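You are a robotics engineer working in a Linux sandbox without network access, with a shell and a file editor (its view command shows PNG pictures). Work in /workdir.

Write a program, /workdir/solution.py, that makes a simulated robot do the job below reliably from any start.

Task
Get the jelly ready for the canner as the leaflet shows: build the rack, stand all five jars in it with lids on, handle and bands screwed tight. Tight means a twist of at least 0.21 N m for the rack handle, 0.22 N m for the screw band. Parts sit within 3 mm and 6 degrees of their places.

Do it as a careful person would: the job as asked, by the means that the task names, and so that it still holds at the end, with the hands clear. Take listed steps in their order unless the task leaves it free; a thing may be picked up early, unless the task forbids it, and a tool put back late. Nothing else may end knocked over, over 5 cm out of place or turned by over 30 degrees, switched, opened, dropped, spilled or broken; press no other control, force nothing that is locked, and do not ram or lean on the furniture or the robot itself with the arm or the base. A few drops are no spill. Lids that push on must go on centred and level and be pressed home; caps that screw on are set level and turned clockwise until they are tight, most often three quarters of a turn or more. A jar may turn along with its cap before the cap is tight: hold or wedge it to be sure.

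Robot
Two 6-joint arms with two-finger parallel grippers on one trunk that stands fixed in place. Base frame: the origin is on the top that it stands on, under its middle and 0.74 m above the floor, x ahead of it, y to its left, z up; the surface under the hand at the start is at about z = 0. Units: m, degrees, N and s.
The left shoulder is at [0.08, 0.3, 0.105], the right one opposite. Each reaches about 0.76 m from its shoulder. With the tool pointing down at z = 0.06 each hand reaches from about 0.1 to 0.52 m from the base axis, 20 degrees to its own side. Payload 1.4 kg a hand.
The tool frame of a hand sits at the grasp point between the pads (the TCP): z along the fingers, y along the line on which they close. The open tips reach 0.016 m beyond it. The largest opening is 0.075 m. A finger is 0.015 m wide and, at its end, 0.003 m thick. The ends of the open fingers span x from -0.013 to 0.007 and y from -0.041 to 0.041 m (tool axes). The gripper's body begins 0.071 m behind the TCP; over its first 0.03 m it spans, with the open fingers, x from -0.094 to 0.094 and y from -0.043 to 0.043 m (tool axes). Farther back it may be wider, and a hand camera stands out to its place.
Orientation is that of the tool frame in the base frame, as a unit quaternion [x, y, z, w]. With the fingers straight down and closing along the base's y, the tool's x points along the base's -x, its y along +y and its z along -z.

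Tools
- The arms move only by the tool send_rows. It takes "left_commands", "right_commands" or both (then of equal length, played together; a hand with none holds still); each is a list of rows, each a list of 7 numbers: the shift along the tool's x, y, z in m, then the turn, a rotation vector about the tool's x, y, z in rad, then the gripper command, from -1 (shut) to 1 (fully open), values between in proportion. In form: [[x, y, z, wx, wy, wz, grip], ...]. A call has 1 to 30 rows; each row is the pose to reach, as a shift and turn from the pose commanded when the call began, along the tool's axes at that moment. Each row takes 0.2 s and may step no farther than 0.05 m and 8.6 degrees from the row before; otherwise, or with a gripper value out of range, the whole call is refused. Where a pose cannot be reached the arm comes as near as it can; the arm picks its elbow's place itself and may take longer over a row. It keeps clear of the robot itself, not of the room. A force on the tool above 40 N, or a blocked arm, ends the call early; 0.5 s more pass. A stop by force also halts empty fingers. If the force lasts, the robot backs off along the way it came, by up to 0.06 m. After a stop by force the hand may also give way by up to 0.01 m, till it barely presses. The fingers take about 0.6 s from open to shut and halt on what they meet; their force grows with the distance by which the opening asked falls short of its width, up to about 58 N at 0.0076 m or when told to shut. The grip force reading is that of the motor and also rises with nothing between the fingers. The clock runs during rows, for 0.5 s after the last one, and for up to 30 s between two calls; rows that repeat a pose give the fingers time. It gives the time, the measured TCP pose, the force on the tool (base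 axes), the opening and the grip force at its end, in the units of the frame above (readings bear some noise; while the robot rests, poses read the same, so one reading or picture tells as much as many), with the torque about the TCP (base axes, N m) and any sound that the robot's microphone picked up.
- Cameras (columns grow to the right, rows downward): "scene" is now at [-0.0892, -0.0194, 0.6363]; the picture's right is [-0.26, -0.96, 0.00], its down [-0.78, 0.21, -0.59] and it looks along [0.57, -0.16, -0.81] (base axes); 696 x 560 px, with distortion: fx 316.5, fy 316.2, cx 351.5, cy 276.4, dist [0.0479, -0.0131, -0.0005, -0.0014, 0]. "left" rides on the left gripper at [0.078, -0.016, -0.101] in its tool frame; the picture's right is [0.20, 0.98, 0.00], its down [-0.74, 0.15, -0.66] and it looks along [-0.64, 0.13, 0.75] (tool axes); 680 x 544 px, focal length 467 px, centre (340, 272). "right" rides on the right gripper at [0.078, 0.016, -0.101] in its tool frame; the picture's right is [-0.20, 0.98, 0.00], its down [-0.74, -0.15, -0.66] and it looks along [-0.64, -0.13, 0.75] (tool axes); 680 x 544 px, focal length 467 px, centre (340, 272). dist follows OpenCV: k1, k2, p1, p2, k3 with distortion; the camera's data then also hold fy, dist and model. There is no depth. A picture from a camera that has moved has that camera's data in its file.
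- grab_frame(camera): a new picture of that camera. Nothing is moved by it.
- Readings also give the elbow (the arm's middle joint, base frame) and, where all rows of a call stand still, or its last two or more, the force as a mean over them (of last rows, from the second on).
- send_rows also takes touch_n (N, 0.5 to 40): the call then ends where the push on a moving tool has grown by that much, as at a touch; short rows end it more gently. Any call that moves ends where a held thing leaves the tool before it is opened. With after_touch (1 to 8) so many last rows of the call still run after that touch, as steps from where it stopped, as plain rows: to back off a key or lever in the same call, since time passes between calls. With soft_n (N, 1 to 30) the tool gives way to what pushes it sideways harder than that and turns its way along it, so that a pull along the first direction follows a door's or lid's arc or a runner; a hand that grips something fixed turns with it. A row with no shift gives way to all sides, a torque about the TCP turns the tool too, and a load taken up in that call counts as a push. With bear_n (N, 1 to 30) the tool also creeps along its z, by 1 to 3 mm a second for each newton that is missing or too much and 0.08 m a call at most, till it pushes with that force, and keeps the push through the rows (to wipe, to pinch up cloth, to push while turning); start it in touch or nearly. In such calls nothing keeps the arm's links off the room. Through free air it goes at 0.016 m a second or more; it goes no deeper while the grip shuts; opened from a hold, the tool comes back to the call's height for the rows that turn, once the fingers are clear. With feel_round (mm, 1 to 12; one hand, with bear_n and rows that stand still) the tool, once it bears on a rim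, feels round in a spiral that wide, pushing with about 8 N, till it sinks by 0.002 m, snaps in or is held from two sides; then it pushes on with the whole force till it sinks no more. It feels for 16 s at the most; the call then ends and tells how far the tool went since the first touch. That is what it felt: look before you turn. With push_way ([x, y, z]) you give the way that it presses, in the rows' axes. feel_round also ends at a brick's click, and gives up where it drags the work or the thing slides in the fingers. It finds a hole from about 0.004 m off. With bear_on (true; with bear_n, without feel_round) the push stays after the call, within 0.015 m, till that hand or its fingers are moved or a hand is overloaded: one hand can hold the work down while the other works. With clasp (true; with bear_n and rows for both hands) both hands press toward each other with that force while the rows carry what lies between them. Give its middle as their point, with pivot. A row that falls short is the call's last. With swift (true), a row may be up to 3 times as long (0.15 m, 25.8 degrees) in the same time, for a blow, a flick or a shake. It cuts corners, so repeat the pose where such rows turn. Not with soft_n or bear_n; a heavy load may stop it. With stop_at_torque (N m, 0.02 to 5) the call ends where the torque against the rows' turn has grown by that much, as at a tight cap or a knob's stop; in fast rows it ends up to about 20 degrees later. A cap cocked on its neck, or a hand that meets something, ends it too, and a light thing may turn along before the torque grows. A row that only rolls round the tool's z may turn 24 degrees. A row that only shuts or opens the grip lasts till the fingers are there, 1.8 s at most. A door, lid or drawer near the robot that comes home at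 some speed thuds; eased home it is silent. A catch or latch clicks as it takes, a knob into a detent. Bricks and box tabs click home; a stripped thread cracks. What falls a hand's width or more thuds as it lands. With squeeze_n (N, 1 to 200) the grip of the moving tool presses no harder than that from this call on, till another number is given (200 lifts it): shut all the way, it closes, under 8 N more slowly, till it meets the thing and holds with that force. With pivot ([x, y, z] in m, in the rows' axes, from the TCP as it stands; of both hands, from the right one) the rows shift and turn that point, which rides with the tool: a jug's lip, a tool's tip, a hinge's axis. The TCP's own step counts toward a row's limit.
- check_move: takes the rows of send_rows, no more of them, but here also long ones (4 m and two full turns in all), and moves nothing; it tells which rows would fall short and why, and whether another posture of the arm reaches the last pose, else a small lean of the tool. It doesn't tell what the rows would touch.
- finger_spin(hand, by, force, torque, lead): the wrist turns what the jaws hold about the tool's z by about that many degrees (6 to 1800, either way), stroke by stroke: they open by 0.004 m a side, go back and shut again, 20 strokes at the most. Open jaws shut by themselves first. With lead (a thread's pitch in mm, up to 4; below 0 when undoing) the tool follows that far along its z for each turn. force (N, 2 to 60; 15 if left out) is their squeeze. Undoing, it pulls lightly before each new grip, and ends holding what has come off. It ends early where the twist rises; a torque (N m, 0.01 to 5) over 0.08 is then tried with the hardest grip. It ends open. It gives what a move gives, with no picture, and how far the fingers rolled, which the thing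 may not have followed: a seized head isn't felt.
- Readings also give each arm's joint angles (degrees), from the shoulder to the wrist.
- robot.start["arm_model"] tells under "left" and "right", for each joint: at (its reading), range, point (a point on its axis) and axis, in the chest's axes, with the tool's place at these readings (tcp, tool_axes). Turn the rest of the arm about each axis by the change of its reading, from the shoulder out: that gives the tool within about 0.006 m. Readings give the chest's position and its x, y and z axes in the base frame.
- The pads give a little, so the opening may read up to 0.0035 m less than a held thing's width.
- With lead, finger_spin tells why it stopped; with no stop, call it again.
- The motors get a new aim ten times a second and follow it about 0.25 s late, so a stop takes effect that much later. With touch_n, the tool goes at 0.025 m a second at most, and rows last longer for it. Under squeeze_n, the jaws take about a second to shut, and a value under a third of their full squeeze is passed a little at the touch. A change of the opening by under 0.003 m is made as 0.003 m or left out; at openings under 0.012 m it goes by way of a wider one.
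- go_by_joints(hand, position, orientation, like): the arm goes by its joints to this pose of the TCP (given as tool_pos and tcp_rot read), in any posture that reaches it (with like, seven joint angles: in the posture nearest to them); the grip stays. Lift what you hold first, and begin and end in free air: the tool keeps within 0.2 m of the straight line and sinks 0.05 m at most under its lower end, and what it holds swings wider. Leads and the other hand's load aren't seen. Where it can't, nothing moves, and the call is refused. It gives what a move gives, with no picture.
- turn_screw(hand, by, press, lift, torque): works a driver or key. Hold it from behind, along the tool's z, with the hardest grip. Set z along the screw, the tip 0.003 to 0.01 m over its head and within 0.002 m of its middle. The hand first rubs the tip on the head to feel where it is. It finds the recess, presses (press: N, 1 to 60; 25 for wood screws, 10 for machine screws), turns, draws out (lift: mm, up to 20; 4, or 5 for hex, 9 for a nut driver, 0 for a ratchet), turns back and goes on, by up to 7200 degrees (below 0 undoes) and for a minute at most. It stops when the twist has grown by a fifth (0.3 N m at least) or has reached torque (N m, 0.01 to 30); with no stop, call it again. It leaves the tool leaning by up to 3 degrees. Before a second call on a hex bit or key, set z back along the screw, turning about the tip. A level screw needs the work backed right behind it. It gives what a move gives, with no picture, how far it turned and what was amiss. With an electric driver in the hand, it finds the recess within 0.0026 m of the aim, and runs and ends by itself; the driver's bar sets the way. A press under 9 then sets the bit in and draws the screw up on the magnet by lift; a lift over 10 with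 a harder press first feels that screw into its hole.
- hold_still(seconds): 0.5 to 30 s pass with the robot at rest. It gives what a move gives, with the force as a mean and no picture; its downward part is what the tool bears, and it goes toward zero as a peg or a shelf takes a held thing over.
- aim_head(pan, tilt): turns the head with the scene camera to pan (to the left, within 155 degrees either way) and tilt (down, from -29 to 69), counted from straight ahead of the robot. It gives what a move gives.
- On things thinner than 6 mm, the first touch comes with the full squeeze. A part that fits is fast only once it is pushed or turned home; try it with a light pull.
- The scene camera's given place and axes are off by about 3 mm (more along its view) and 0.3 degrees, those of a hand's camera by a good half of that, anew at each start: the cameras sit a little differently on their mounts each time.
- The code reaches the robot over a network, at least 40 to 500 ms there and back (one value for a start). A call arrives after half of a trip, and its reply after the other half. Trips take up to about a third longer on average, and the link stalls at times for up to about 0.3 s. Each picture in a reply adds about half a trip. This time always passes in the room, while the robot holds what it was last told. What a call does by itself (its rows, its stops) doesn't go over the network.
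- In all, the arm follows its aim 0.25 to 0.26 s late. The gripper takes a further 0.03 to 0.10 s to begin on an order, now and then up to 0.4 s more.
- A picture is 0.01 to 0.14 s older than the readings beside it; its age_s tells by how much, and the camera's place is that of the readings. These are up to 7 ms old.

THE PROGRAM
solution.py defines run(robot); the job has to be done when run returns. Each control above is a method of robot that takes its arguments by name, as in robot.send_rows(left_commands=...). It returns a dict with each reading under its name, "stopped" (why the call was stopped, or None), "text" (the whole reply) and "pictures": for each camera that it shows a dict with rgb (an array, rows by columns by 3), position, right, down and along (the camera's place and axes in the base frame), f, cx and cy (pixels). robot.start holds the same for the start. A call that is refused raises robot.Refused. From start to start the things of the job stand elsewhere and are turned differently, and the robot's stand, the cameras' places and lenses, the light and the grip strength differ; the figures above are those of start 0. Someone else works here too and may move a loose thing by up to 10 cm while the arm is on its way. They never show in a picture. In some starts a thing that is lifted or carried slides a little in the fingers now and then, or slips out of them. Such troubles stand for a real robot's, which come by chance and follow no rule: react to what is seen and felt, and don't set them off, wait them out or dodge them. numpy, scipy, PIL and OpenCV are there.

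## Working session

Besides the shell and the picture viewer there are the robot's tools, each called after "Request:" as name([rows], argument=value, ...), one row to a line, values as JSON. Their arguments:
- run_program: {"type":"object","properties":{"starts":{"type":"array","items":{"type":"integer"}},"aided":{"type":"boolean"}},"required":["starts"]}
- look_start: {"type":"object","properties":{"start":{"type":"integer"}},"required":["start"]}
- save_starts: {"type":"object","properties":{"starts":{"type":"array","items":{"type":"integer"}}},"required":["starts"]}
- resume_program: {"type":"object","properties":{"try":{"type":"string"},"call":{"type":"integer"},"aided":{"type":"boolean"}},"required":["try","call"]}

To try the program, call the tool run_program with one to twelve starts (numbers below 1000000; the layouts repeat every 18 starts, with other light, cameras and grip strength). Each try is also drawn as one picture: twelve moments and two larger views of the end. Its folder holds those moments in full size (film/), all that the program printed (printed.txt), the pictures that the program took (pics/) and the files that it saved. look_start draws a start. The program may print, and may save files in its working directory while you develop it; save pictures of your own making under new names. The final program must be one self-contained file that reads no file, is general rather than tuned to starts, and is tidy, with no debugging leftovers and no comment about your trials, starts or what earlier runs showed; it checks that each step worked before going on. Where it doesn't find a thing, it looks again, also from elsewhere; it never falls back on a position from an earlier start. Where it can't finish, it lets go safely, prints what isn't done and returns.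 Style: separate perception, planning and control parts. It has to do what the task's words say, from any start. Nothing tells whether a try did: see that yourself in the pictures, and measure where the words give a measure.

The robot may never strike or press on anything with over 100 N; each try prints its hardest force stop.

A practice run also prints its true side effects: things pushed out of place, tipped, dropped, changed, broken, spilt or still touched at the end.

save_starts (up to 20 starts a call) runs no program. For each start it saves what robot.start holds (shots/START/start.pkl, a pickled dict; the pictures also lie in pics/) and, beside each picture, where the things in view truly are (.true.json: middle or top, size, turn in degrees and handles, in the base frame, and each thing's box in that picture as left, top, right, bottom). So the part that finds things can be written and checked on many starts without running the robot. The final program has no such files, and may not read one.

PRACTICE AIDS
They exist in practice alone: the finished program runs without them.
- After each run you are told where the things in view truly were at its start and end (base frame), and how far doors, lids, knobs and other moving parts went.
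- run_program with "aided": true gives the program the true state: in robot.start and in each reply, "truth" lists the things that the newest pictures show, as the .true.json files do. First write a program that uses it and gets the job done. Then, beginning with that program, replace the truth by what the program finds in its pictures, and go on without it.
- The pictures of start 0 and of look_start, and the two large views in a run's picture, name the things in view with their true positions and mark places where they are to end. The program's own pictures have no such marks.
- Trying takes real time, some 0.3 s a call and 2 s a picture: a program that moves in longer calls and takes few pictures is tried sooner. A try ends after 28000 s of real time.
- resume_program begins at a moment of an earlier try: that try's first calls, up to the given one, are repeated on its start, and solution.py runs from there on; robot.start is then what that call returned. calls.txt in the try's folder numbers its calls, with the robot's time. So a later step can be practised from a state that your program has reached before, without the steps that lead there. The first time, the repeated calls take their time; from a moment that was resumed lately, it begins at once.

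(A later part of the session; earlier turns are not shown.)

```bash
cd /workdir/dev; cat src/21_hand.py src/22_fit.py src/23_parts.py
```

```text
# The hand's build in tool axes, in mm. A finger's y counts outward from its pad.
FINGER_EDGE = np.array([(9.8, 30.7, -50.7), (6, 7.4, -12.1), (5.8, 2.6, 15.8), (5.3, 0, 15.4),
                        (-5.4, 0.1, 15.4), (-17.9, 0.1, 1.5), (-49.2, 2.2, -33.2)]) / 1000
FINGER_LEVELS = np.array([(15.5, -5.5, 5.7, 2.6), (1.5, -18, 6, 6.5), (-12, -30, 6.3, 10.5), (-33, -50, 7, 17),
                          (-45, -68, 7, 21), (-50, -91, 7, 23), (-66, -91, 7, 23)]) / 1000    # z, x from, x to, thickness
PALM = np.array([(x, y, z) for x in (-94, 6) for y in (-43, 43) for z in (-62, -86)]) / 1000


def finger_slices(width):
    """For each finger, its cross sections from tip to root as four corners each."""
    return np.array([[[(x, sign * (width / 2 + y), z) for x, y in ((low, 0), (high, 0), (high, thick), (low, thick))]
                      for z, low, high, thick in FINGER_LEVELS] for sign in (-1, 1)])


def hide_hand(view, tool, width):
    for finger in finger_slices(width):
        for piece in zip(finger, finger[1:]):
            view.hide(apply(tool, np.vstack(piece)))
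    view.hide(apply(tool, PALM * (1, 1.8, 1)))


class OpenFingers:
    """The outline of the open fingers as their own camera sees it."""

    middle = np.zeros(3)

    @staticmethod
    def outline(eye):
        pieces = []
        for sign in (-1, 1):
            corners = (FINGER_EDGE + (0, FULL_OPENING / 2, 0)) * (1, sign, 1)
            pieces += [along_line(a, b, count) for a, b, count in zip(corners, corners[1:], (12, 14, 3, 6, 10, 12))]
        return tuple(map(np.vstack, zip(*pieces)))


def find_mount(side, pictures):
    """Where a hand's camera truly sits, from the open fingers in pictures with differing backgrounds."""
    mount = camera_mount(side)
    view = View(pictures[0], mount)
    view.tensor = np.median([View(picture).slopes() for picture in pictures], 0)
    guesses = [pose(place=mount[:3, 2] * depth) for depth in (-0.004, 0, 0.004)]
    fingers, fit = fit_outline(view, OpenFingers, guesses, np.full(6, 0.003), 0.005)
    return inverse(fingers) @ mount if fit > 0.55 else None


# ---------------------------------------------------------------------------
# Perception: fitting a part's outline to a picture
# ---------------------------------------------------------------------------

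EDGE_LEVEL = 0.12    # change of tone over two pixels that counts as half an edge


def ring(count):
    """Outward directions and tangents round a level circle."""
    angles = (np.arange(count) + 0.5) * 2 * np.pi / count
    out = np.c_[np.cos(angles), np.sin(angles), np.zeros(count)]
    return out, np.cross(UP, out)


def along_line(a, b, count):
    a, b = np.asarray(a, float), np.asarray(b, float)
    return a + (np.arange(count)[:, None] + 0.5) / count * (b - a), np.tile(unit(b - a), (count, 1))


class Turned:
    """A part that is round about its z, with its origin in its foot. Sizes are (radius, height) in mm."""

    def __init__(self, solid, rims, walls=()):
        self.rims = np.reshape(rims, (-1, 2)) / 1000
        self.walls = np.reshape(walls, (-1, 2, 2)) / 1000
        self.middle = np.mean(solid, 0) * (0, 0.001) @ [[0, 0, 0], UP]
        section = np.zeros((520, 160), np.uint8)
        both_halves = [(20 + 4 * (r if r > 0 else -5), 20 + 4 * z) for r, z in solid]
        cv2.fillPoly(section, [np.round(both_halves).astype(np.int32)], 1)
        self.section = cv2.erode(section, np.ones((3, 3), np.uint8))

    def blocks(self, points, eye):
        """Whether the part itself stands between these points and the eye."""
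        way = (eye - points) / np.linalg.norm(eye - points, axis=1, keepdims=True)
        probes = points[:, None] + way[:, None] * np.geomspace(0.0008, 0.12, 60)[:, None]
        column = np.minimum(20.5 + 4000 * np.hypot(probes[..., 0], probes[..., 1]), 159).astype(int)
        row = np.clip(20.5 + 4000 * probes[..., 2], 0, 519).astype(int)
        return self.section[row, column].any(1)

    def edges(self, eye):
        pieces = []
        for radius, height in self.rims:
            out, tangent = ring(int(14 + 1500 * radius))
            pieces.append((out * radius + height * UP, tangent))
        for (r0, z0), (r1, z1) in self.walls:
            cosine = (r0 + (r1 - r0) / (z1 - z0) * (eye[2] - z0)) / max(np.hypot(eye[0], eye[1]), 1e-6)
            for turn in (-1, 1) if abs(cosine) < 1 else ():
                out = heading(bearing(eye) + turn * np.arccos(cosine))
                pieces.append(along_line(out * r0 + z0 * UP, out * r1 + z1 * UP, int(2 + 400 * abs(z1 - z0))))
        return pieces

    def outline(self, eye):
        """Points on the edges that show from the eye, and the edges' directions there."""
        points, tangents = map(np.vstack, zip(*self.edges(eye)))
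        shown = ~self.blocks(points, eye)
        return points[shown], tangents[shown]


class Wheel(Turned):
    """A hub with wire rings round it."""

    def __init__(self, hub, ring_middles, ring_radius, wire_radius):
        super().__init__(*hub)
        self.ring_middles, self.ring_radius, self.wire_radius = ring_middles, ring_radius, wire_radius

    def edges(self, eye):
        pieces = super().edges(eye)
        out, tangent = ring(24)
        for middle in self.ring_middles:
            wire = middle + out * self.ring_radius
            across = np.cross(tangent, eye - wire)
            across *= self.wire_radius / np.linalg.norm(across, axis=1, keepdims=True)
            pieces += [(wire + across, tangent), (wire - across, tangent)]
        return pieces


def trace(view, shape, frame):
    """The outline of a shape where the picture shows it: base-frame points, pixels and pixel normals."""
    points, tangents = shape.outline(apply(inverse(frame), view.eye))
    points, tangents = apply(frame, points), tangents @ frame[:3, :3].T
    pixels = view.project(points)
    way = view.project(points + 1e-4 * tangents) - pixels
    normals = way[:, ::-1] * (1, -1) / np.maximum(np.linalg.norm(way, axis=1, keepdims=True), 1e-9)
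    shown = view.shows(pixels)
    return points[shown], pixels[shown], normals[shown]


def edge_strength(view, pixels, normals):
    """How plainly an edge runs through each pixel across its normal, from 0 to 1."""
    xx, xy, yy = np.moveaxis(sample(view.slopes(), pixels), -1, 0)
    across = np.abs(xx * normals[..., 0] ** 2 + 2 * xy * normals[..., 0] * normals[..., 1] + yy * normals[..., 1] ** 2)
    plain = np.maximum(np.sqrt(across) - np.sqrt(np.abs(xx + yy - across)), 0)
    return plain / (plain + EDGE_LEVEL)


def nearest_edges(view, pixels, normals, reach):
    """For each pixel, the distance along its normal to the likeliest edge, and that edge's strength."""
    steps = np.arange(-np.ceil(2 * reach) - 1, np.ceil(2 * reach) + 2) / 2
    line = pixels[:, None] + normals[:, None] * steps[:, None]
    sideways = normals[:, None, ::-1] * (1.3, -1.3)
    strength = sum(edge_strength(view, line + k * sideways, normals[:, None]) for k in (-1, 0, 1)) / 3
    before, peak, after = strength[:, :-2], strength[:, 1:-1], strength[:, 2:]
    merit = np.where((peak > before) & (peak >= after), peak, 0) * np.exp(-(steps[1:-1] / reach) ** 2)
    best = np.arange(len(pixels)), merit.argmax(1)
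    bend = np.minimum(before[best] - 2 * peak[best] + after[best], -1e-6)
    distance = steps[1:-1][best[1]] + np.clip(0.25 * (before[best] - after[best]) / bend, -0.25, 0.25)
    return distance, np.where(merit[best] > 0, peak[best], 0)


def best_shifts(view, pixels, normals, reach, count):
    """The shifts of an outline in the picture, within reach, that lay it on most edges."""
    steps = np.arange(-reach, reach + 1, 1.5)
    shifts = np.stack(np.meshgrid(steps, steps), -1).reshape(-1, 2)
    thin = slice(None, None, len(pixels) // 120 + 1)
    score = edge_strength(view, shifts[:, None] + pixels[thin], normals[thin]).mean(1).reshape(len(steps), -1)
    score = cv2.GaussianBlur(score.astype(np.float32), (0, 0), 0.8)
    peaks = np.flatnonzero(score == cv2.dilate(score, np.ones((5, 5), np.uint8)))
    return shifts[peaks[np.argsort(-score.ravel()[peaks])[:count]]]


def settle_outline(view, shape, frame, guess, spread, axes, reaches):
    """Draws the outline onto the nearest edges, held near the guess by the spread of each motion."""
    to_base = np.kron(np.eye(2), axes)
    for reach in reaches:
        points, pixels, normals = trace(view, shape, frame)
        if len(points) < 12:
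            break
        distance, strength = nearest_edges(view, pixels, normals, reach)
        pivot, held = apply(frame, shape.middle), apply(guess, shape.middle)
        slope = np.stack([np.sum((view.project(points + 1e-5 * a) - pixels) * normals, 1) for a in np.eye(3)], 1) * 1e5
        rates = np.c_[slope, np.cross(points - pivot, slope)] @ to_base * spread
        strayed = np.r_[pivot - held, gap(guess, frame)[3:]] @ to_base / spread
        step = np.zeros(6)
        for _ in range(5):
            weight = 0.3 * strength / (1 + ((distance - rates @ step) / (0.3 * reach)) ** 2) ** 2
            step = np.linalg.solve((rates.T * weight) @ rates + np.eye(6), (rates.T * weight) @ distance - strayed)
        step = to_base @ (step * spread)
        frame = pose(rot(step[3:]), pivot + step[:3]) @ shifted(frame, -pivot)
    return frame


def support(view, shape, frame):
    """How well the picture bears out this pose, from 0 to 1, and how many outline points show."""
    _, pixels, normals = trace(view, shape, frame)
    if len(pixels) < 12:
        return 0.0, len(pixels)
    distance, strength = nearest_edges(view, pixels, normals, 2)
    return float(np.mean(np.minimum(strength / 0.4, 1) * np.exp(-(distance / 1.2) ** 2))), len(pixels)


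def fit_outline(view, shape, guesses, spread, search, axes=np.eye(3)):
    """The pose, within `search` m of one of the guesses, that fits the picture best, and its support."""
    best = guesses[0], 0.0
    for guess in guesses:
        points, pixels, normals = trace(view, shape, guess)
        if len(points) < 12:
            continue
        middle = apply(guess, shape.middle)
        scale = view.focal / ((middle - view.eye) @ view.frame[:3, 2])
        wide = axes * np.asarray(spread[:3]) ** 2 @ axes.T
        rates = np.stack([view.project(middle + 1e-4 * a) - view.project(middle) for a in np.eye(3)], 1) * 1e4
        for shift in best_shifts(view, pixels, normals, min(search * scale, 70), 3):
            start = shifted(guess, wide @ rates.T @ np.linalg.solve(rates @ wide @ rates.T, shift))
            frame = settle_outline(view, shape, start, guess, np.asarray(spread), axes, (5, 4, 3, 2.5, 2, 2))
            best = max(best, (frame, support(view, shape, frame)[0]), key=lambda found: found[1])
    return best



RING_PITCH = 0.0658
SPACER = Turned([(4.35, 0), (10, 0), (10, 26), (4.35, 26)],
                [(9.3, 26), (5.05, 26), (10, 0.75), (5.05, 0)], [[(10, 1), (10, 25)]])
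DIVIDER = Wheel(([(4.6, 0), (13, 0), (13, 14), (4.6, 14)], [(12.3, 14), (4.6, 14)], [[(13, 3), (13, 13)]]),
                [RING_PITCH * heading(0.4 * np.pi * k) + 0.0019 * UP for k in range(5)], 0.02945, 0.0016)
HANDLE = Turned([(0, 0), (8.15, 0), (8.15, 10), (4.95, 14), (4.95, 86.3), (11, 86.3), (15.8, 90.4), (15.8, 107.6),
                 (11, 111.7), (0, 111.7)],
                [(8.15, 0), (15.8, 90.4), (15.8, 107.6), (11, 111.7)],
                [[(8.15, 0), (8.15, 10)], [(4.95, 14), (4.95, 86.3)], [(15.8, 90.4), (15.8, 107.6)]])
JAR = Turned([(0, 3.4), (23.2, 3.4), (23.2, 40.6), (17.45, 47.7), (17.45, 53.6), (0, 53.6)],
             [(17.45, 53.6), (23.2, 3.4), (20.8, 61), (17.6, 61), (23.2, 40.6), (26, 2.2)],
             [[(23.2, 3.4), (23.2, 40.6)], [(26, 1), (26, 40.6)], [(23.2, 40.6), (17.45, 47.7)]])
LID = Turned([(0, 0), (22, 0), (22, 1.3), (0, 1.3)], [(22, 1.3), (22, 0), (8, 1.3)])
LIDDED_JAR = Turned([(0, 3.4), (23.2, 3.4), (23.2, 40.6), (17.45, 47.7), (17.45, 62), (22, 62), (22, 63.3), (0, 63.3)],
                    [(23.2, 3.4), (23.2, 40.6), (26, 2.2), (22, 62), (22, 63.3), (8, 63.3)],
                    [[(23.2, 3.4), (23.2, 40.6)], [(26, 1), (26, 40.6)], [(23.2, 40.6), (17.45, 47.7)]])
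BAND = Turned([(22.4, 0), (24.6, 0), (24.5, 12.8), (23.85, 13.5), (17.1, 13.5), (17.1, 12.5), (22.4, 12.5)],
              [(23.85, 13.5), (17.1, 13.5), (24.6, 0.1), (24.25, 2.35), (22.4, 0)], [[(24.55, 3), (24.55, 12)]])
```

```bash
cd /workdir/dev; cat src/30_room.py src/40_arm.py
```

```text
# ---------------------------------------------------------------------------
# Planning: free space and routes through it
# ---------------------------------------------------------------------------

def box_points(low, high, step=0.009):
    """Points on the faces of a box."""
    ticks = [np.linspace(a, b, int(abs(b - a) / step) + 2) for a, b in zip(low, high)]
    points = np.stack(np.meshgrid(*ticks), -1).reshape(-1, 3)
    return points[np.any((points == low) | (points == high), axis=1)]


def tube_points(a, b, radius, step=0.02):
    """Points on the wall of a tube from a to b."""
    middles, ways = along_line(a, b, int(np.linalg.norm(np.subtract(b, a)) / step) + 2)
    across = np.linalg.svd(ways[:1])[2][1:]
    return (middles[:, None] + radius * ring(10)[0][:, :2] @ across).reshape(-1, 3)


@cache
def hand_points(side, width):
    """Points on the hand's skin, in tool axes."""
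    pieces = [box_points(PALM.min(0), PALM.max(0), 0.012),
              apply(camera_mount(side), box_points((-0.0115, -0.0115, -0.023), (0.0115, 0.0115, 0))),
              tube_points((0.08, 0, -0.11), (-0.02, 0, -0.114), 0.007, 0.012),
              tube_points((-0.044, 0, -0.086), (-0.044, 0, -0.2), 0.031), tube_points((-0.08, 0, -0.086), (-0.08, 0, -0.11), 0.018)]
    for z in np.linspace(0.0155, -0.066, 16):
        low, high, thick = (np.interp(-z, -FINGER_LEVELS[:, 0], FINGER_LEVELS[:, k]) for k in (1, 2, 3))
        for y in (width / 2, width / 2 + thick):
            line = np.linspace((low, y, z), (high, y, z), int((high - low) / 0.008) + 2)
            pieces += [line, line * (1, -1, 1)]
    return np.vstack(pieces)


FOREARM = np.vstack([tube_points((0.06, 0, 0.425), (0.28, 0, 0.429), 0.04),
                     tube_points((0.02, -0.05, 0.369), (0.02, 0.05, 0.369), 0.05)])
WRIST = np.vstack([tube_points((0.24, 0, 0.355), (0.37, 0, 0.355), 0.034),
                   tube_points((0.265, -0.045, 0.429), (0.265, 0.045, 0.429), 0.036)])


class Heights:
    """The height of whatever stands on each spot of the table, each thing grown by a margin."""

    CELL = 0.002
    CORNER = np.array([-0.6, -1.1])

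    def __init__(self, columns, margin):
        """A column is its ground outline, a radius round that, and its height."""
        self.top = np.full((1100, 800), 0.4 * margin, np.float32)
        for outline, radius, height in sorted(columns, key=lambda column: column[2]):
            cells = np.round((np.reshape(outline, (-1, 3))[:, :2] - self.CORNER) / self.CELL * 8).astype(np.int32)
            wide, top = (radius + margin) / self.CELL, height + (margin if height > 0.012 else 0.4 * margin)
            if len(cells) == 1:
                cv2.circle(self.top, tuple(cells[0]), round(8 * wide), top, -1, shift=3)
            else:
                cv2.fillConvexPoly(self.top, cells, top, shift=3)
                cv2.polylines(self.top, [cells], True, top, round(2 * wide), shift=3)

    def under(self, points):
        cells = ((points[..., :2] - self.CORNER) / self.CELL + 0.5).astype(int)
        return self.top[np.clip(cells[..., 1], 0, 1099), np.clip(cells[..., 0], 0, 799)]

    def clear(self, points):
        return bool(np.all(points[:, 2] > self.under(points)))


class Mover:
    """An arm with a certain opening and cargo, for asking where it may be."""

    def __init__(self, model, width, cargo=None):
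        self.model, self.side = model, model.side
        self.points = hand_points(self.side, round(width, 3))
        if cargo is not None:
            self.points = np.vstack([self.points, cargo])

    def fits(self, tool, heights, margin=0.03):
        """The joints for this pose if it is in reach and touches nothing, else None."""
        q = self.model.joints(tool, margin)
        if q is None or not heights.clear(apply(tool, self.points)):
            return None
        links = link_frames(self.side, q)
        return q if heights.clear(np.vstack([apply(links[2], FOREARM), apply(links[3], WRIST)])) else None

    def polar(self, tool):
        """A pose as its bearing from the arm's base and the same pose swung to bearing zero."""
        swing = bearing(tool[:3, 3] - BASES[self.side])
        return swing, pose(rot((0, 0, -swing))) @ shifted(tool, -BASES[self.side])

    def unfold(self, swing, tool):
        return pose(rot((0, 0, swing)), BASES[self.side]) @ tool

    def sweep(self, a, b, heights):
        """Joints along the arc from one pose to another, or None if something is in the way."""
        (swing_a, flat_a), (swing_b, flat_b) = self.polar(a), self.polar(b)
        parts = np.linspace(0, 1, int(travel(a, b) / 0.012) + 2)
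        path = [None] * len(parts)
        for k in sorted(range(len(parts)), key=lambda k: -(k & -k)):
            tool = self.unfold(swing_a + (swing_b - swing_a) * parts[k], blend(flat_a, flat_b, parts[k]))
            path[k] = self.fits(tool, heights, 0.01)
            if path[k] is None:
                return None
        return path if np.abs(np.diff(path, axis=0)).max() < 0.3 else None

    def waypoints(self, start, goal, heights, level):
        """Poses to pass through: over either end, drawn in or raised. Unless level, also tipped up."""
        (swing_a, flat_a), (swing_b, flat_b) = self.polar(start), self.polar(goal)
        turns = [flat_a[:3, :3], flat_b[:3, :3]]
        if level:
            turns.append(rot((0, 0, -bearing(flat_a[:3, 1]) + np.pi / 2)) @ turns[0])
        else:
            turns += [tool_pose(0, 0, lean)[:3, :3] for lean in (0.1, 0.5)]
        poses = [shifted(end, rise * UP) for end in (start, goal) for rise in (0.015, 0.03, 0.06, 0.09)]
        for swing, radius in ((swing_a, flat_a[0, 3]), (swing_b, flat_b[0, 3])):
            poses += [self.unfold(swing, pose(turn, (r, 0, z))) for turn in turns
                      for r in (radius, radius - 0.04, 0.18, 0.25, 0.32, 0.4) for z in (0.11, 0.14, 0.17, 0.21, 0.25)]
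        return [tool for tool in poses if self.fits(tool, heights) is not None]

    def route(self, start, goal, heights, level=False):
        """The shortest free way by a few waypoints, as a list of legs of joints, or None."""
        if (direct := self.sweep(start, goal, heights)) is not None:
            return [direct]
        nodes = [start, goal] + self.waypoints(start, goal, heights, level)
        marks = np.array([apply(node, REACH_MARKS) for node in nodes])
        lengths = np.linalg.norm(marks[:, None] - marks, axis=3).max(2) + 0.04
        legs, queue = {0: []}, [(lengths[0, k] + lengths[k, 1], lengths[0, k], 0, k) for k in range(2, len(nodes))]
        heapq.heapify(queue)
        for _ in range(2500):
            if not queue:
                break
            _, length, a, b = heapq.heappop(queue)
            if b in legs or (leg := self.sweep(nodes[a], nodes[b], heights)) is None:
                continue
            legs[b] = legs[a] + [leg]
            if b == 1:
                return legs[b]
            for k in set(range(len(nodes))) - set(legs):
                heapq.heappush(queue, (length + lengths[b, k] + lengths[k, 1], length + lengths[b, k], b, k))
        return None


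REACH_MARKS = np.array([(0, 0, 0.02), (0.1, 0, -0.1), (-0.1, 0.05, -0.06), (-0.1, -0.05, -0.06)])


def travel(a, b):
    """How far the hand's outermost corners move from one pose to another."""
    return np.linalg.norm(apply(a, REACH_MARKS) - apply(b, REACH_MARKS), axis=1).max()


# ---------------------------------------------------------------------------
# Control: one arm
# ---------------------------------------------------------------------------

FRICTION = np.radians([0.3, 0.75, 0.5, 0.45, 0.52, 0.48])    # how far a moving joint trails its aim
FLEX = np.radians([0, 0.03, 0.02, 0.45, 0.4, 0])              # bend beyond the motor, per N m
BACKLASH = np.radians([0.18, 0.06, 0.04, 0.03, 0.1, 0.04])
STIFFNESS = np.array([80, 80, 80, 40, 10, 10.0])             # N m a radian


class ArmModel:
    """What lies between an arm's readings and where its hand and camera truly are."""

    SPREAD = np.r_[np.full(6, 0.04), np.full(3, 0.0004), np.full(3, 0.003), (0.6, 1.5, 0.3, 0.6)]

    def __init__(self, side, mount, values=None):
        self.side = side
        self.values = np.zeros(len(self.SPREAD)) if values is None else values
        self.offset = self.values[:6]
        self.mount = mount @ nudge(self.values[6:12])
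        self.flex = FLEX * (1 + np.r_[0, self.values[12:16], 0])

    def true_joints(self, read, ways, torques=None):
        torques = gravity_torques(read) if torques is None else torques
        return read + self.offset + self.flex * torques - BACKLASH * ways

    def read_joints(self, true, ways=0):
        read = true - self.offset
        return read - self.flex * gravity_torques(read) + BACKLASH * ways

    def joints(self, tool, margin=0.02):
        """Joints for a true tool pose if the arm can get there, else None."""
        q = solve_joints(self.side, tool)
        if q is None:
            return None
        read = q - self.offset
        return q if np.all((read > JOINT_LOW + margin) & (read < JOINT_HIGH - margin)) else None


class Arm:
    """Moves one arm in true coordinates, leading each soft joint by what it trails."""

    def __init__(self, robot, side):
        self.robot, self.side = robot, side
        self.model = ArmModel(side, camera_mount(side))
        self.grip = 1.0
        self.load = 0.0
        self.ways = np.zeros(6)
        self.bias = np.zeros(6)
        self.friction = FRICTION.copy()
        self.read = None
        self.take_reading(robot.start)
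        self.aim = self.read.copy()

    def take_reading(self, reply):
        side = self.side
        angles = np.array(reply[side + '_joint angles'], float)[[0, 1, 3, 4, 5, 6]] - (0, 0, 90, 90, 90, 0)
        q = np.radians(angles) * ((-1, 1, 1, 1, -1, -1) if side == 'left' else 1)
        told = pose(Rotation.from_quat(reply[side + '_tcp_rot']).as_matrix(), reply[side + '_tool_pos'])
        weights = np.array([10, 10, 10, 1, 1, 1.0])
        system = np.vstack([jacobian(side, q) * weights[:, None], np.eye(6)])
        self.read = q + np.linalg.lstsq(system, np.r_[gap(forward(side, q), told) * weights, np.zeros(6)],
                                        rcond=None)[0]
        self.width = reply[side + '_gripper_width']
        self.force = np.array(reply.get(side + '_mean force', reply[side + '_wrist_force']))
        self.torque = np.array(reply[side + '_torque'])
        self.stopped = reply.get('stopped')

    @property
    def q(self):
        return self.model.true_joints(self.read, self.ways)

    @property
    def tool(self):
        return forward(self.side, self.q)

    def send(self, aims, **options):
        """Plays a list of joint aims. Returns False if the robot ended it early."""
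        tools = [forward(self.side, self.aim)]
        for aim in aims:
            start, end = tools[-1], forward(self.side, np.clip(aim, JOINT_LOW, JOINT_HIGH))
            step = gap(start, end)
            parts = int(max(np.linalg.norm(step[:3]) / 0.049, np.linalg.norm(step[3:]) / 0.147)) + 1
            tools += [blend(start, end, (k + 1) / parts) for k in range(parts)]
        for first in range(0, len(tools) - 1, 30):
            origin = inverse(tools[first])
            steps = [origin @ tool for tool in tools[first + 1:first + 31]]
            rows = [[*map(float, s[:3, 3]), *map(float, rotvec(s[:3, :3])), self.grip] for s in steps]
            self.take_reading(self.robot.send_rows(**{self.side + '_commands': rows}, **options))
            if self.stopped:
                self.reset_aim()
                return False
        self.aim = np.clip(aims[-1], JOINT_LOW, JOINT_HIGH)
        return True

    def reset_aim(self):
        """Makes the present pose the commanded one, which a stopped call leaves unknown."""
        stopped, self.aim = self.stopped, np.clip(self.read + self.bias, JOINT_LOW, JOINT_HIGH)
        tool = forward(self.side, self.aim)
        self.take_reading(self.robot.go_by_joints(
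            hand=self.side, position=[*map(float, tool[:3, 3])],
            orientation=[*map(float, Rotation.from_matrix(tool[:3, :3]).as_quat())]))
        self.stopped = stopped

    def follow(self, path, push=None, **options):
        """Runs through true joint positions, one a row, pressing with the force `push`."""
        last, ways, aims = self.q, self.ways.copy(), []
        travel = np.zeros(6)
        for q in path:
            moving = np.abs(q - last) > 0.002
            travel = np.where(moving & (np.sign(q - last) != ways), 0, travel) + np.abs(q - last) * moving
            ways = np.where(moving, np.sign(q - last), ways)
            last = np.where(moving, q, last)
            aims.append(self.model.read_joints(q, ways) + self.sag(q, push) + self.friction * ways * (travel > 0))
        done = self.send(aims, **options)
        self.ways = ways
        if done and push is None:
            surplus = (self.aim - self.read - self.sag(last) - self.friction * ways) * (travel > 0.03)
            self.bias += 0.25 * np.clip(surplus, -0.006, 0.006)
            self.friction += 0.1 * np.clip(surplus, -0.006, 0.006) * ways
        return done

    def sag(self, q, push=None):
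        """How far the aim has to lie beyond q to bear the load and to press."""
        force = self.load * UP + (0 if push is None else push)
        return self.bias + jacobian(self.side, q)[:3].T @ force / STIFFNESS

    def move(self, tool, straight=True, step=0.03, **options):
        """Goes to a true tool pose, along a line or by the joints, easing into it."""
        start, q0, q1 = self.tool, self.q, solve_joints(self.side, tool)
        way = gap(start, tool)
        rows = int(1.4 * max(np.linalg.norm(way[:3]) / step, np.linalg.norm(way[3:]) / 0.14)) + 2
        parts = np.sin(np.linspace(0, np.pi / 2, rows + 1)[1:] * 0.9) / np.sin(0.45 * np.pi)
        path = [solve_joints(self.side, blend(start, tool, t)) if straight else None for t in parts]
        return self.follow([q0 + (q1 - q0) * t if q is None else q for q, t in zip(path, parts)], **options)

    def set_grip(self, width, **options):
        self.grip = float(np.clip(2 * width / FULL_OPENING - 1, -1, 1))
        return self.send([self.aim], **options)

    def look(self):
        picture = self.robot.grab_frame(camera=self.side)['pictures'][self.side]
        view = View(picture, self.tool @ self.model.mount)
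        hide_hand(view, self.tool, self.width)
        return view
```

```bash
cd /workdir/dev; cat spy.py common.py tb.py tc.py build.sh
```

```text
# ---- development only ----
import pickle, time
class Spy:
    def __init__(s, robot):
        s._r = robot; s.start = robot.start; s.Refused = robot.Refused; s.log = []; s.tag = None; s.npic = 0; s.extra = None; s.truth = robot.start.get('truth'); s.ncall = 0
    def __getattr__(s, name):
        f = getattr(s._r, name)
        def g(**kw):
            r = f(**kw); s.ncall += 1; s.last = r
            e = {k: v for k, v in r.items() if k != 'pictures'}
            if r.get('truth') is not None: s.truth = r['truth']
            if r.get('pictures'):
                s.npic += 1; e['npic'] = s.npic
                e['pic'] = {c: {k: v for k, v in p.items() if k != 'rgb'} for c, p in r['pictures'].items()}
            e.update(name=name, kw=kw, tag=s.tag, ncall=s.ncall)
            if s.extra: e.update(s.extra())
            s.log.append(e)
            return r
        return g
    def note(s, **kw):
        s.log[-1].setdefault('notes', []).append(kw)
    def save(s):
        pickle.dump(s.log, open('log.pkl', 'wb'))
import base64
np.set_printoptions(precision=1, suppress=True, linewidth=200)
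def truth_of(R, name):
    return [t for t in R.truth if name in t['name']]
def foot(t): return np.array([t['centre'][0], t['centre'][1], t['foot_top_z'][0]])
def tr(R, name, near=None):
    ts = truth_of(R, name)
    if near is not None: ts = sorted(ts, key=lambda t: np.linalg.norm(np.array(t['centre'][:2]) - near[:2]))[:1]
    return ' '.join('[%s %s z%s y%d t%d]' % (name, [round(1e3*x) for x in t['centre'][:2]], [round(1e3*x) for x in t['foot_top_z']], t['yaw'], t['tilt']) for t in ts)
def mm(F): return (np.r_[F[:3, 3] * 1e3]).round(1), 'tilt', np.degrees(F[:2, 2]).round(1)
def raise_arms(arms):
    for s in SIDES:
        a = arms[s]; a.move(forward(s, np.radians([0, 10, -15, -15, 0, 0])), straight=False)
def swing(a, deg):
    a.move(forward(a.side, np.radians([deg, 10, -15, -15, 0, 0])), straight=False, step=.045)
def calib_poses(side, mid):
    b = bearing(mid - BASES[side]); D = np.linalg.norm((mid - BASES[side])[:2])
    out = []
    for turn, back, z, lean in ((0, .14, .17, 10), (-55, .08, .16, 12), (-30, .04, .15, 25), (0, .18, .21, 25), (30, .04, .15, 25), (55, .08, .16, 12), (0, .08, .14, 5)):
        yaw = b + np.radians(turn) * min(1, .3 / D) ** 1.5
        for extra in np.arange(0, .3, .01):
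            p = mid * (1, 1, 0) - heading(yaw) * (back + extra) + z * UP
            T = pose(rot(np.radians(lean + extra * 40) * heading(b - np.pi / 2))) @ tool_pose((0, 0, 0), yaw); T[:3, 3] = p
            if ArmModel(side, camera_mount(side)).joints(T, .05) is not None: out.append(T); break
    return out
def do_calibration(R, arms, mid, order=SIDES):
    S = []; mounts = {s: camera_mount(s) for s in SIDES}
    for s in order:
        a = arms[s]; other = arms[SIDES[s == 'left']]; P = []
        swing(other, 40 if other.side == 'left' else -40)
        for T in calib_poses(s, mid):
            R.tag = 'cal'; a.move(T, straight=False); v = a.look(); r = sight_plate(v, mid); P.append(R.last['pictures'][s])
            if r: S.append(dict(side=s, read=solve_joints(s, v.told @ inverse(camera_mount(s))), ways=a.ways.copy(), plate=r[0], n=r[1]))
        swing(a, np.degrees(a.q[0])); mounts[s] = find_mount(s, P)
    t = time.time(); models, plate, err = calibrate(S, mounts)
    for s in SIDES: arms[s].model = models[s]
    R.note(S=S, plate=plate, values={s: models[s].values for s in SIDES})
    print('cal', [x['n'] for x in S], (err * 1e3).round(1), (plate[:2, 3]*1e3).round(1), round(time.time() - t, 1))
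    return plate
def checkpoint(R, arms, name, **kw):
    st = {s: {k: (v if k != 'model' else dict(v.__dict__)) for k, v in a.__dict__.items() if k != 'robot'} for s, a in arms.items()}
    pickle.dump((st, kw, R.ncall), open(f'cp_{name}.pkl', 'wb')); print('CP', name, R.ncall)
def begin(robot):
    R = Spy(robot); arms = {s: Arm(R, s) for s in SIDES} if not STATE else {s: Arm.__new__(Arm) for s in SIDES}; kw = {}
    if STATE:
        st, kw, R.ncall = pickle.loads(base64.b64decode(STATE))
        for s, a in arms.items():
            a.__dict__.update(st[s]); a.robot = R; m = ArmModel.__new__(ArmModel); m.__dict__.update(st[s]['model']); a.model = m
    R.extra = lambda: dict(state={s: dict(tool=a.tool, cam=a.tool @ a.model.mount, aim=a.aim.copy(), read=a.read.copy(), width=a.width) for s, a in arms.items()})
    return R, arms, kw
def locate(a, shape, guess, search=.008, yaw=1e-4, tilt=.02):
    v = a.look()
    return fit_outline(v, shape, [guess], np.array([.005, .005, .003, tilt, tilt, yaw]), search)
def in_hand(a, shape, held, yaw=1e-4, v=None):
    v = v or a.look(); T = a.tool
    F, s = fit_outline(v, shape, [T @ held], np.array([.003, .001, .003, .03, .06, max(yaw, 1e-3)]), .005, T[:3, :3])
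    return inverse(T) @ F, s
def grasp_pose(F, h, yaw, lean, depth=.008):
    T = tool_pose(F[:3, 3] + h * UP, yaw, lean); return shifted(T, -depth * T[:3, 2])
def settle(a, T):
    q = solve_joints(a.side, T); base = a.model.read_joints(q, 0) + a.sag(q)
    a.send([base + a.friction * 1.8 * (1 - k / 12) * (1 if k % 4 < 2 else -1) for k in range(13)]); a.ways[:] = 0
def pick(R, a, shape, F, h, width, yaw, lean=0, squeeze=20, hover=.04, fyaw=1e-4, depth=.008):
    T = grasp_pose(F, h, yaw, lean, depth)
    a.grip = min(1, 2 * (width + .02) / FULL_OPENING - 1)
    top = shifted(T, (hover + .03) * UP)
    a.move(top if a.model.joints(top) is not None else shifted(T, hover * UP), straight=False)
    for k in range(2):
        a.move(shifted(T, hover * UP / (1 + k * .5))); F, s = locate(a, shape, F, yaw=fyaw); print(' seen', *mm(F), round(s, 2))
        T = grasp_pose(F, h, yaw, lean, depth)
    a.move(T, step=.01); print(' at', gap(T, a.tool)[:3] * 1e3)
    held = inverse(a.tool) @ F
    a.set_grip(0, squeeze_n=squeeze); print(' grip', a.width, R.last[a.side + '_grasp_force'], a.stopped, gap(T, a.tool)[:3] * 1e3)
    a.move(shifted(T, hover * UP), step=.015)
    h2, s = in_hand(a, shape, held, fyaw); print(' held', gap(held, h2)[:3] * 1e3, np.degrees(gap(held, h2)[3:]), round(s, 2), a.stopped)
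    return h2
def over(held, place, yaw):
    """tool pose that stands the held part upright at place, camera looking along yaw"""
    look = -held[:3, :3].T[:, 0]
    return pose(rot((0, 0, yaw - bearing(look))), place) @ inverse(held)
def onto_stud(R, a, shape, held, plate, z, yaw, name, fyaw=1e-4, force=6):
    P = plate[:3, 3] * (1, 1, 0); seen = plate; tip = P + .053 * UP
    a.move(over(held, P + .075 * UP, yaw)); a.move(over(held, P + .059 * UP, yaw), step=.01)
    for k in range(2):
        v = a.look(); r = sight_plate(v, P); h2, s = in_hand(a, shape, held, fyaw, v)
        if r: seen = v.frame @ r[0]; P = seen[:3, 3] - .006 * UP; tip = apply(seen, (0, 0, .047))
        held = h2; F = a.tool @ held
        print(' over', r and r[1], 'plate', *mm(seen), 'part-tip', (F[:3, 3] - tip) * 1e3, np.degrees(F[:2, 2]), round(s, 2), tr(R, name), tr(R, 'plate'))
        P = tip - .053 * UP
        if k == 0: settle(a, over(held, P + .057 * UP, yaw))
    T = over(held, P + z * UP, yaw); start = over(held, P + .057 * UP, yaw)
    n = int((.057 - z) / .003) + 1
    for part in np.array_split(np.linspace(0, 1, n + 1)[1:], max(1, n // 4)):
        ok = a.follow([solve_joints(a.side, blend(start, T, t)) for t in part])
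        print('  down', (a.tool @ held)[:3, 3] * 1e3 - P * 1e3, 'want %.1f' % (1e3 * (.057 + (z - .057) * part[-1])), a.force, a.stopped)
    q = solve_joints(a.side, T); a.follow([q, q], push=-force * UP)
    print('  press', (a.tool @ held)[:3, 3] * 1e3 - P * 1e3, a.force, a.stopped, R.last.get('text')[-200:])
    a.look(); print('  ', tr(R, name))
    return held, P
def release(R, a, width, name, up=.06):
    a.follow([a.q], push=np.zeros(3)); a.set_grip(width + .012); a.move(shifted(a.tool, up * UP), step=.015); a.look(); print(' released', tr(R, name), tr(R, 'plate'))
def about(T, centre, angle, dz=0):
    return pose(rot((0, 0, angle)), centre + dz * UP) @ shifted(T, -centre)
def stroke(R, a, T, centre, angle, push, per=30, **opt):
    n = int(round(abs(np.degrees(angle)) / 7.5)); angs = np.linspace(0, angle, n + 1)[1:]
    for part in np.array_split(angs, max(1, int(round(abs(np.degrees(angle)) / per)))):
        ok = a.follow([solve_joints(a.side, about(T, centre, t)) for t in part], push=None if push is None else -push * UP, **opt)
        if push is not None: print('   turn %.0f' % np.degrees(part[-1]), 'got %.1f' % np.degrees(wrap(bearing(a.tool[:3, 1]) - bearing(T[:3, 1]))), gap(about(T, centre, part[-1]), a.tool)[:3] * 1e3, 'F', a.force, 'Tz %.2f' % a.torque[2], a.stopped, R.last.get('sound'))
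        if not ok: return False
    return True
def columns(R, P, things, jars=()):
    cols = [(BASES[s], .055, .25) for s in SIDES] + [(np.zeros(3), .055, .05), (np.zeros(3), .035, .7), (P, .016, .158), (P, .104, .006)]
    cols += [(np.array([(.55 + d, y, 0) for y in (-.35, .1)]), .005, d * 2 + .02) for d in np.arange(0, .16, .01)]
    return cols + [(p, r, h) for p, r, h in things]
def drive(a, legs):
    for leg in legs:
        leg = np.array(leg); n = int(1.4 * len(leg) * .012 / .035) + 2
        parts = np.sin(np.linspace(0, np.pi / 2, n + 1)[1:] * .9) / np.sin(.45 * np.pi) * (len(leg) - 1)
        if not a.follow([np.array([np.interp(t, np.arange(len(leg)), c) for c in leg.T]) for t in parts]): print('STOP', a.stopped); return False
    return True
def goto(a, T, cols, width, cargo=None):
    m = Mover(a.model, width, cargo)
    for margin in (.012, .006, .002):
        H = Heights(cols, margin)
        if m.fits(a.tool, H, 0) is None or m.fits(T, H, 0) is None: continue
        legs = m.route(a.tool, T, H, cargo is not None)
        if legs: return drive(a, legs)
    raise RuntimeError('no route %s %s' % (m.fits(a.tool, H, 0), m.fits(T, H, 0)))
def stances(a, F, h, depth, width, lean, cols, offsets):
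    m = Mover(a.model, width); H = Heights(cols, .003); b = bearing(F[:3, 3] - BASES[a.side]); out = []
    for d in sorted(range(-120, 121, 10), key=abs):
        T = grasp_pose(F, h, b + np.radians(d), lean, depth)
        if all(m.fits(shifted(T, up * UP - back * T[:3, 2]), H) is not None for up, back in offsets): out.append(d)
    return out
def cargo_of(held, r, h): return apply(held, tube_points((0, 0, -.002), (0, 0, h), r, .008))
def pick2(R, a, shape, F, h, width, yaw, lean, cols, squeeze, depth, opening=.016, tilt=.02):
    T = grasp_pose(F, h, yaw, lean, depth); a.grip = min(1, 2 * (width + opening) / FULL_OPENING - 1)
    goto(a, shifted(T, -.06 * T[:3, 2]), cols, width + opening)
    for back in (.06, .03):
        if back < .06: a.move(shifted(T, -back * T[:3, 2]))
        for tries in range(4):
            v = a.look(); sp = np.array([.005, .005, .003, tilt, tilt, 1e-4]); F2, s = fit_outline(v, shape, [F], sp, .008)
            if s < .45: F2, s = fit_outline(v, shape, [shifted(F, (x, y, 0)) for x in (-.03, 0, .03) for y in (-.03, 0, .03)], sp * (3, 3, .5, 1, 1, 1), .015)
            moved = np.linalg.norm(gap(F, F2)[:3]); F = F2; print(' seen', *mm(F), round(s, 2)); T = grasp_pose(F, h, yaw, lean, depth)
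            if moved < .004: break
            a.move(shifted(T, -back * T[:3, 2]))
    a.move(T, step=.01); print(' at', gap(T, a.tool)[:3] * 1e3)
    held = inverse(a.tool) @ F
    a.set_grip(0, squeeze_n=squeeze); print(' grip', a.width, R.last[a.side + '_grasp_force'], a.stopped, gap(T, a.tool)[:3] * 1e3)
    a.move(shifted(T, .02 * UP - .01 * T[:3, 2]), step=.015)
    h2, s = in_hand(a, shape, held); print(' held', gap(held, h2)[:3] * 1e3, np.degrees(gap(held, h2)[3:]), round(s, 2), a.stopped)
    return h2
def lower(R, a, held, place, yaw, start, force, name):
    S = over(held, place + start * UP, yaw); T = over(held, place, yaw); n = int(start / .003) + 2
    for part in np.array_split(np.linspace(0, 1, n + 1)[1:], max(1, n // 5)):
        a.follow([solve_joints(a.side, blend(S, T, t)) for t in part]); print('  down', ((a.tool @ held)[:3, 3] - place) * 1e3, a.force, a.stopped)
    q = solve_joints(a.side, T); a.follow([q, q], push=-force * UP); print('  press', ((a.tool @ held)[:3, 3] - place) * 1e3, a.force, a.stopped)
    a.look(); print('  ', tr(R, name, place))
def yawof(R, name, P):
    ts = sorted(truth_of(R, name), key=lambda t: np.linalg.norm(np.array(t['centre'][:2]) - P[:2]))[:1]
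    return ' '.join('%s(%d,%d) z%.0f y%d t%d' % (name[:4], 1e3*t['centre'][0], 1e3*t['centre'][1], 1e3*t['foot_top_z'][0], t['yaw'], t['tilt']) for t in ts)
def odd(r): return [l for l in r['text'].split('\n') if not l.startswith(('left','right','chest','head','t:','taken'))]
def curve(R, a, T, P, push, steps):
    for d in steps:
        ok = a.follow([solve_joints(a.side, about(T, P, np.radians(-d)))] * 3, push=-push * UP); r = R.last
        a.look(); print('  %d got %.1f Tz %.2f Fz %.1f dz %.1f' % (d, np.degrees(wrap(bearing(a.tool[:3, 1]) - bearing(T[:3, 1]))), a.torque[2], a.force[2], 1e3 * (a.tool[2, 3] - T[2, 3])), yawof(R, 'band', P), yawof(R, 'jelly', P), odd(r))

def in_hand2(a, shape, held, v):
    T = a.tool; c = apply(T, (0, 0, .011))
    gs = [pose(rot(t * T[:3, 1]), c) @ shifted(T @ held, -c) for t in (0, -.08, .08)]
    F, s = fit_outline(v, shape, gs, np.array([.003, .001, .003, .03, .08, .03]), .005, T[:3, :3])
    return inverse(T) @ F, s
def landing(a, q, held, z):
    q = q.copy()
    for _ in range(3):
        p = (forward(a.side, q) @ held)[:3, 3]; q[1] += (p[2] - z) / np.hypot(*(p - BASES[a.side])[:2] - .02 * heading(q[0])[:2])
    return q, (forward(a.side, q) @ held)
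def rest_aim(a): return a.read + a.sag(a.q)
def trim(a, held, goal, tol=.0003):
    centre = rest_aim(a); lead = np.zeros(6); n = 0
    for it in range(10):
        q, F = landing(a, a.q, held, goal[2]); miss = (goal - F[:3, 3])[:2]
        axes, points = joint_lines(link_frames(a.side, q)); C = np.cross(axes, F[:3, 3] - points)[:, :2]
        side = np.array([-C[5, 1], C[5, 0]]) / np.linalg.norm(C[5]); j = 3 + int(abs(C[4] @ side) > .8 * abs(C[3] @ side))
        coarse = abs(miss @ side) > tol * (1 + it / 8)
        js = [j, 5] if coarse else [5]
        dq = np.linalg.lstsq(C[js].T, miss, rcond=None)[0]
        if not coarse and abs(dq[0]) * np.linalg.norm(C[5]) < tol * .8: break
        want = a.read.copy(); want[js] += dq
        end = rest_aim(a); end[js] += dq + a.friction[js] * .8 + lead[js]; back = end.copy(); back[js] -= np.radians(2.2)
        a.send([back, back, (back + end) / 2, end]); a.ways[js] = 1; n += 1
        lead[js] += (want - a.read)[js] / (it + 1.5)
    return n, miss * 1e3
def descend(a, held, z0, z1):
    base = rest_aim(a); q0 = a.q; out = []
    zs = np.arange(z0, z1 - 1e-4, -.0015)
    for k, z in enumerate(zs):
        aim = base.copy(); aim[1] += landing(a, q0, held, z)[0][1] - q0[1] + a.friction[1]
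        a.send([a.aim + (aim - a.aim) * t for t in ((.3, .6, .8, .93, 1) if k == 0 else (1,))]); a.ways[1] = 1
        lag = ((a.tool @ held)[2, 3] - z) * 1e3; out.append(lag)
        if k and lag - out[0] > 2.8: break
    return np.array(out)
def tilted(T, centre, axis, angle, shift): return pose(rot(axis * angle), centre + shift) @ shifted(T, -centre)
#!/bin/bash
# build.sh experiment.py [checkpoint file]
cd /workdir/dev
{ cat src/*.py spy.py common.py; if [ -n "$2" ]; then echo "STATE = '$(base64 -w0 $2)'"; else echo "STATE = None"; fi; cat $1; } > ../solution.py
python3 -m py_compile ../solution.py
```

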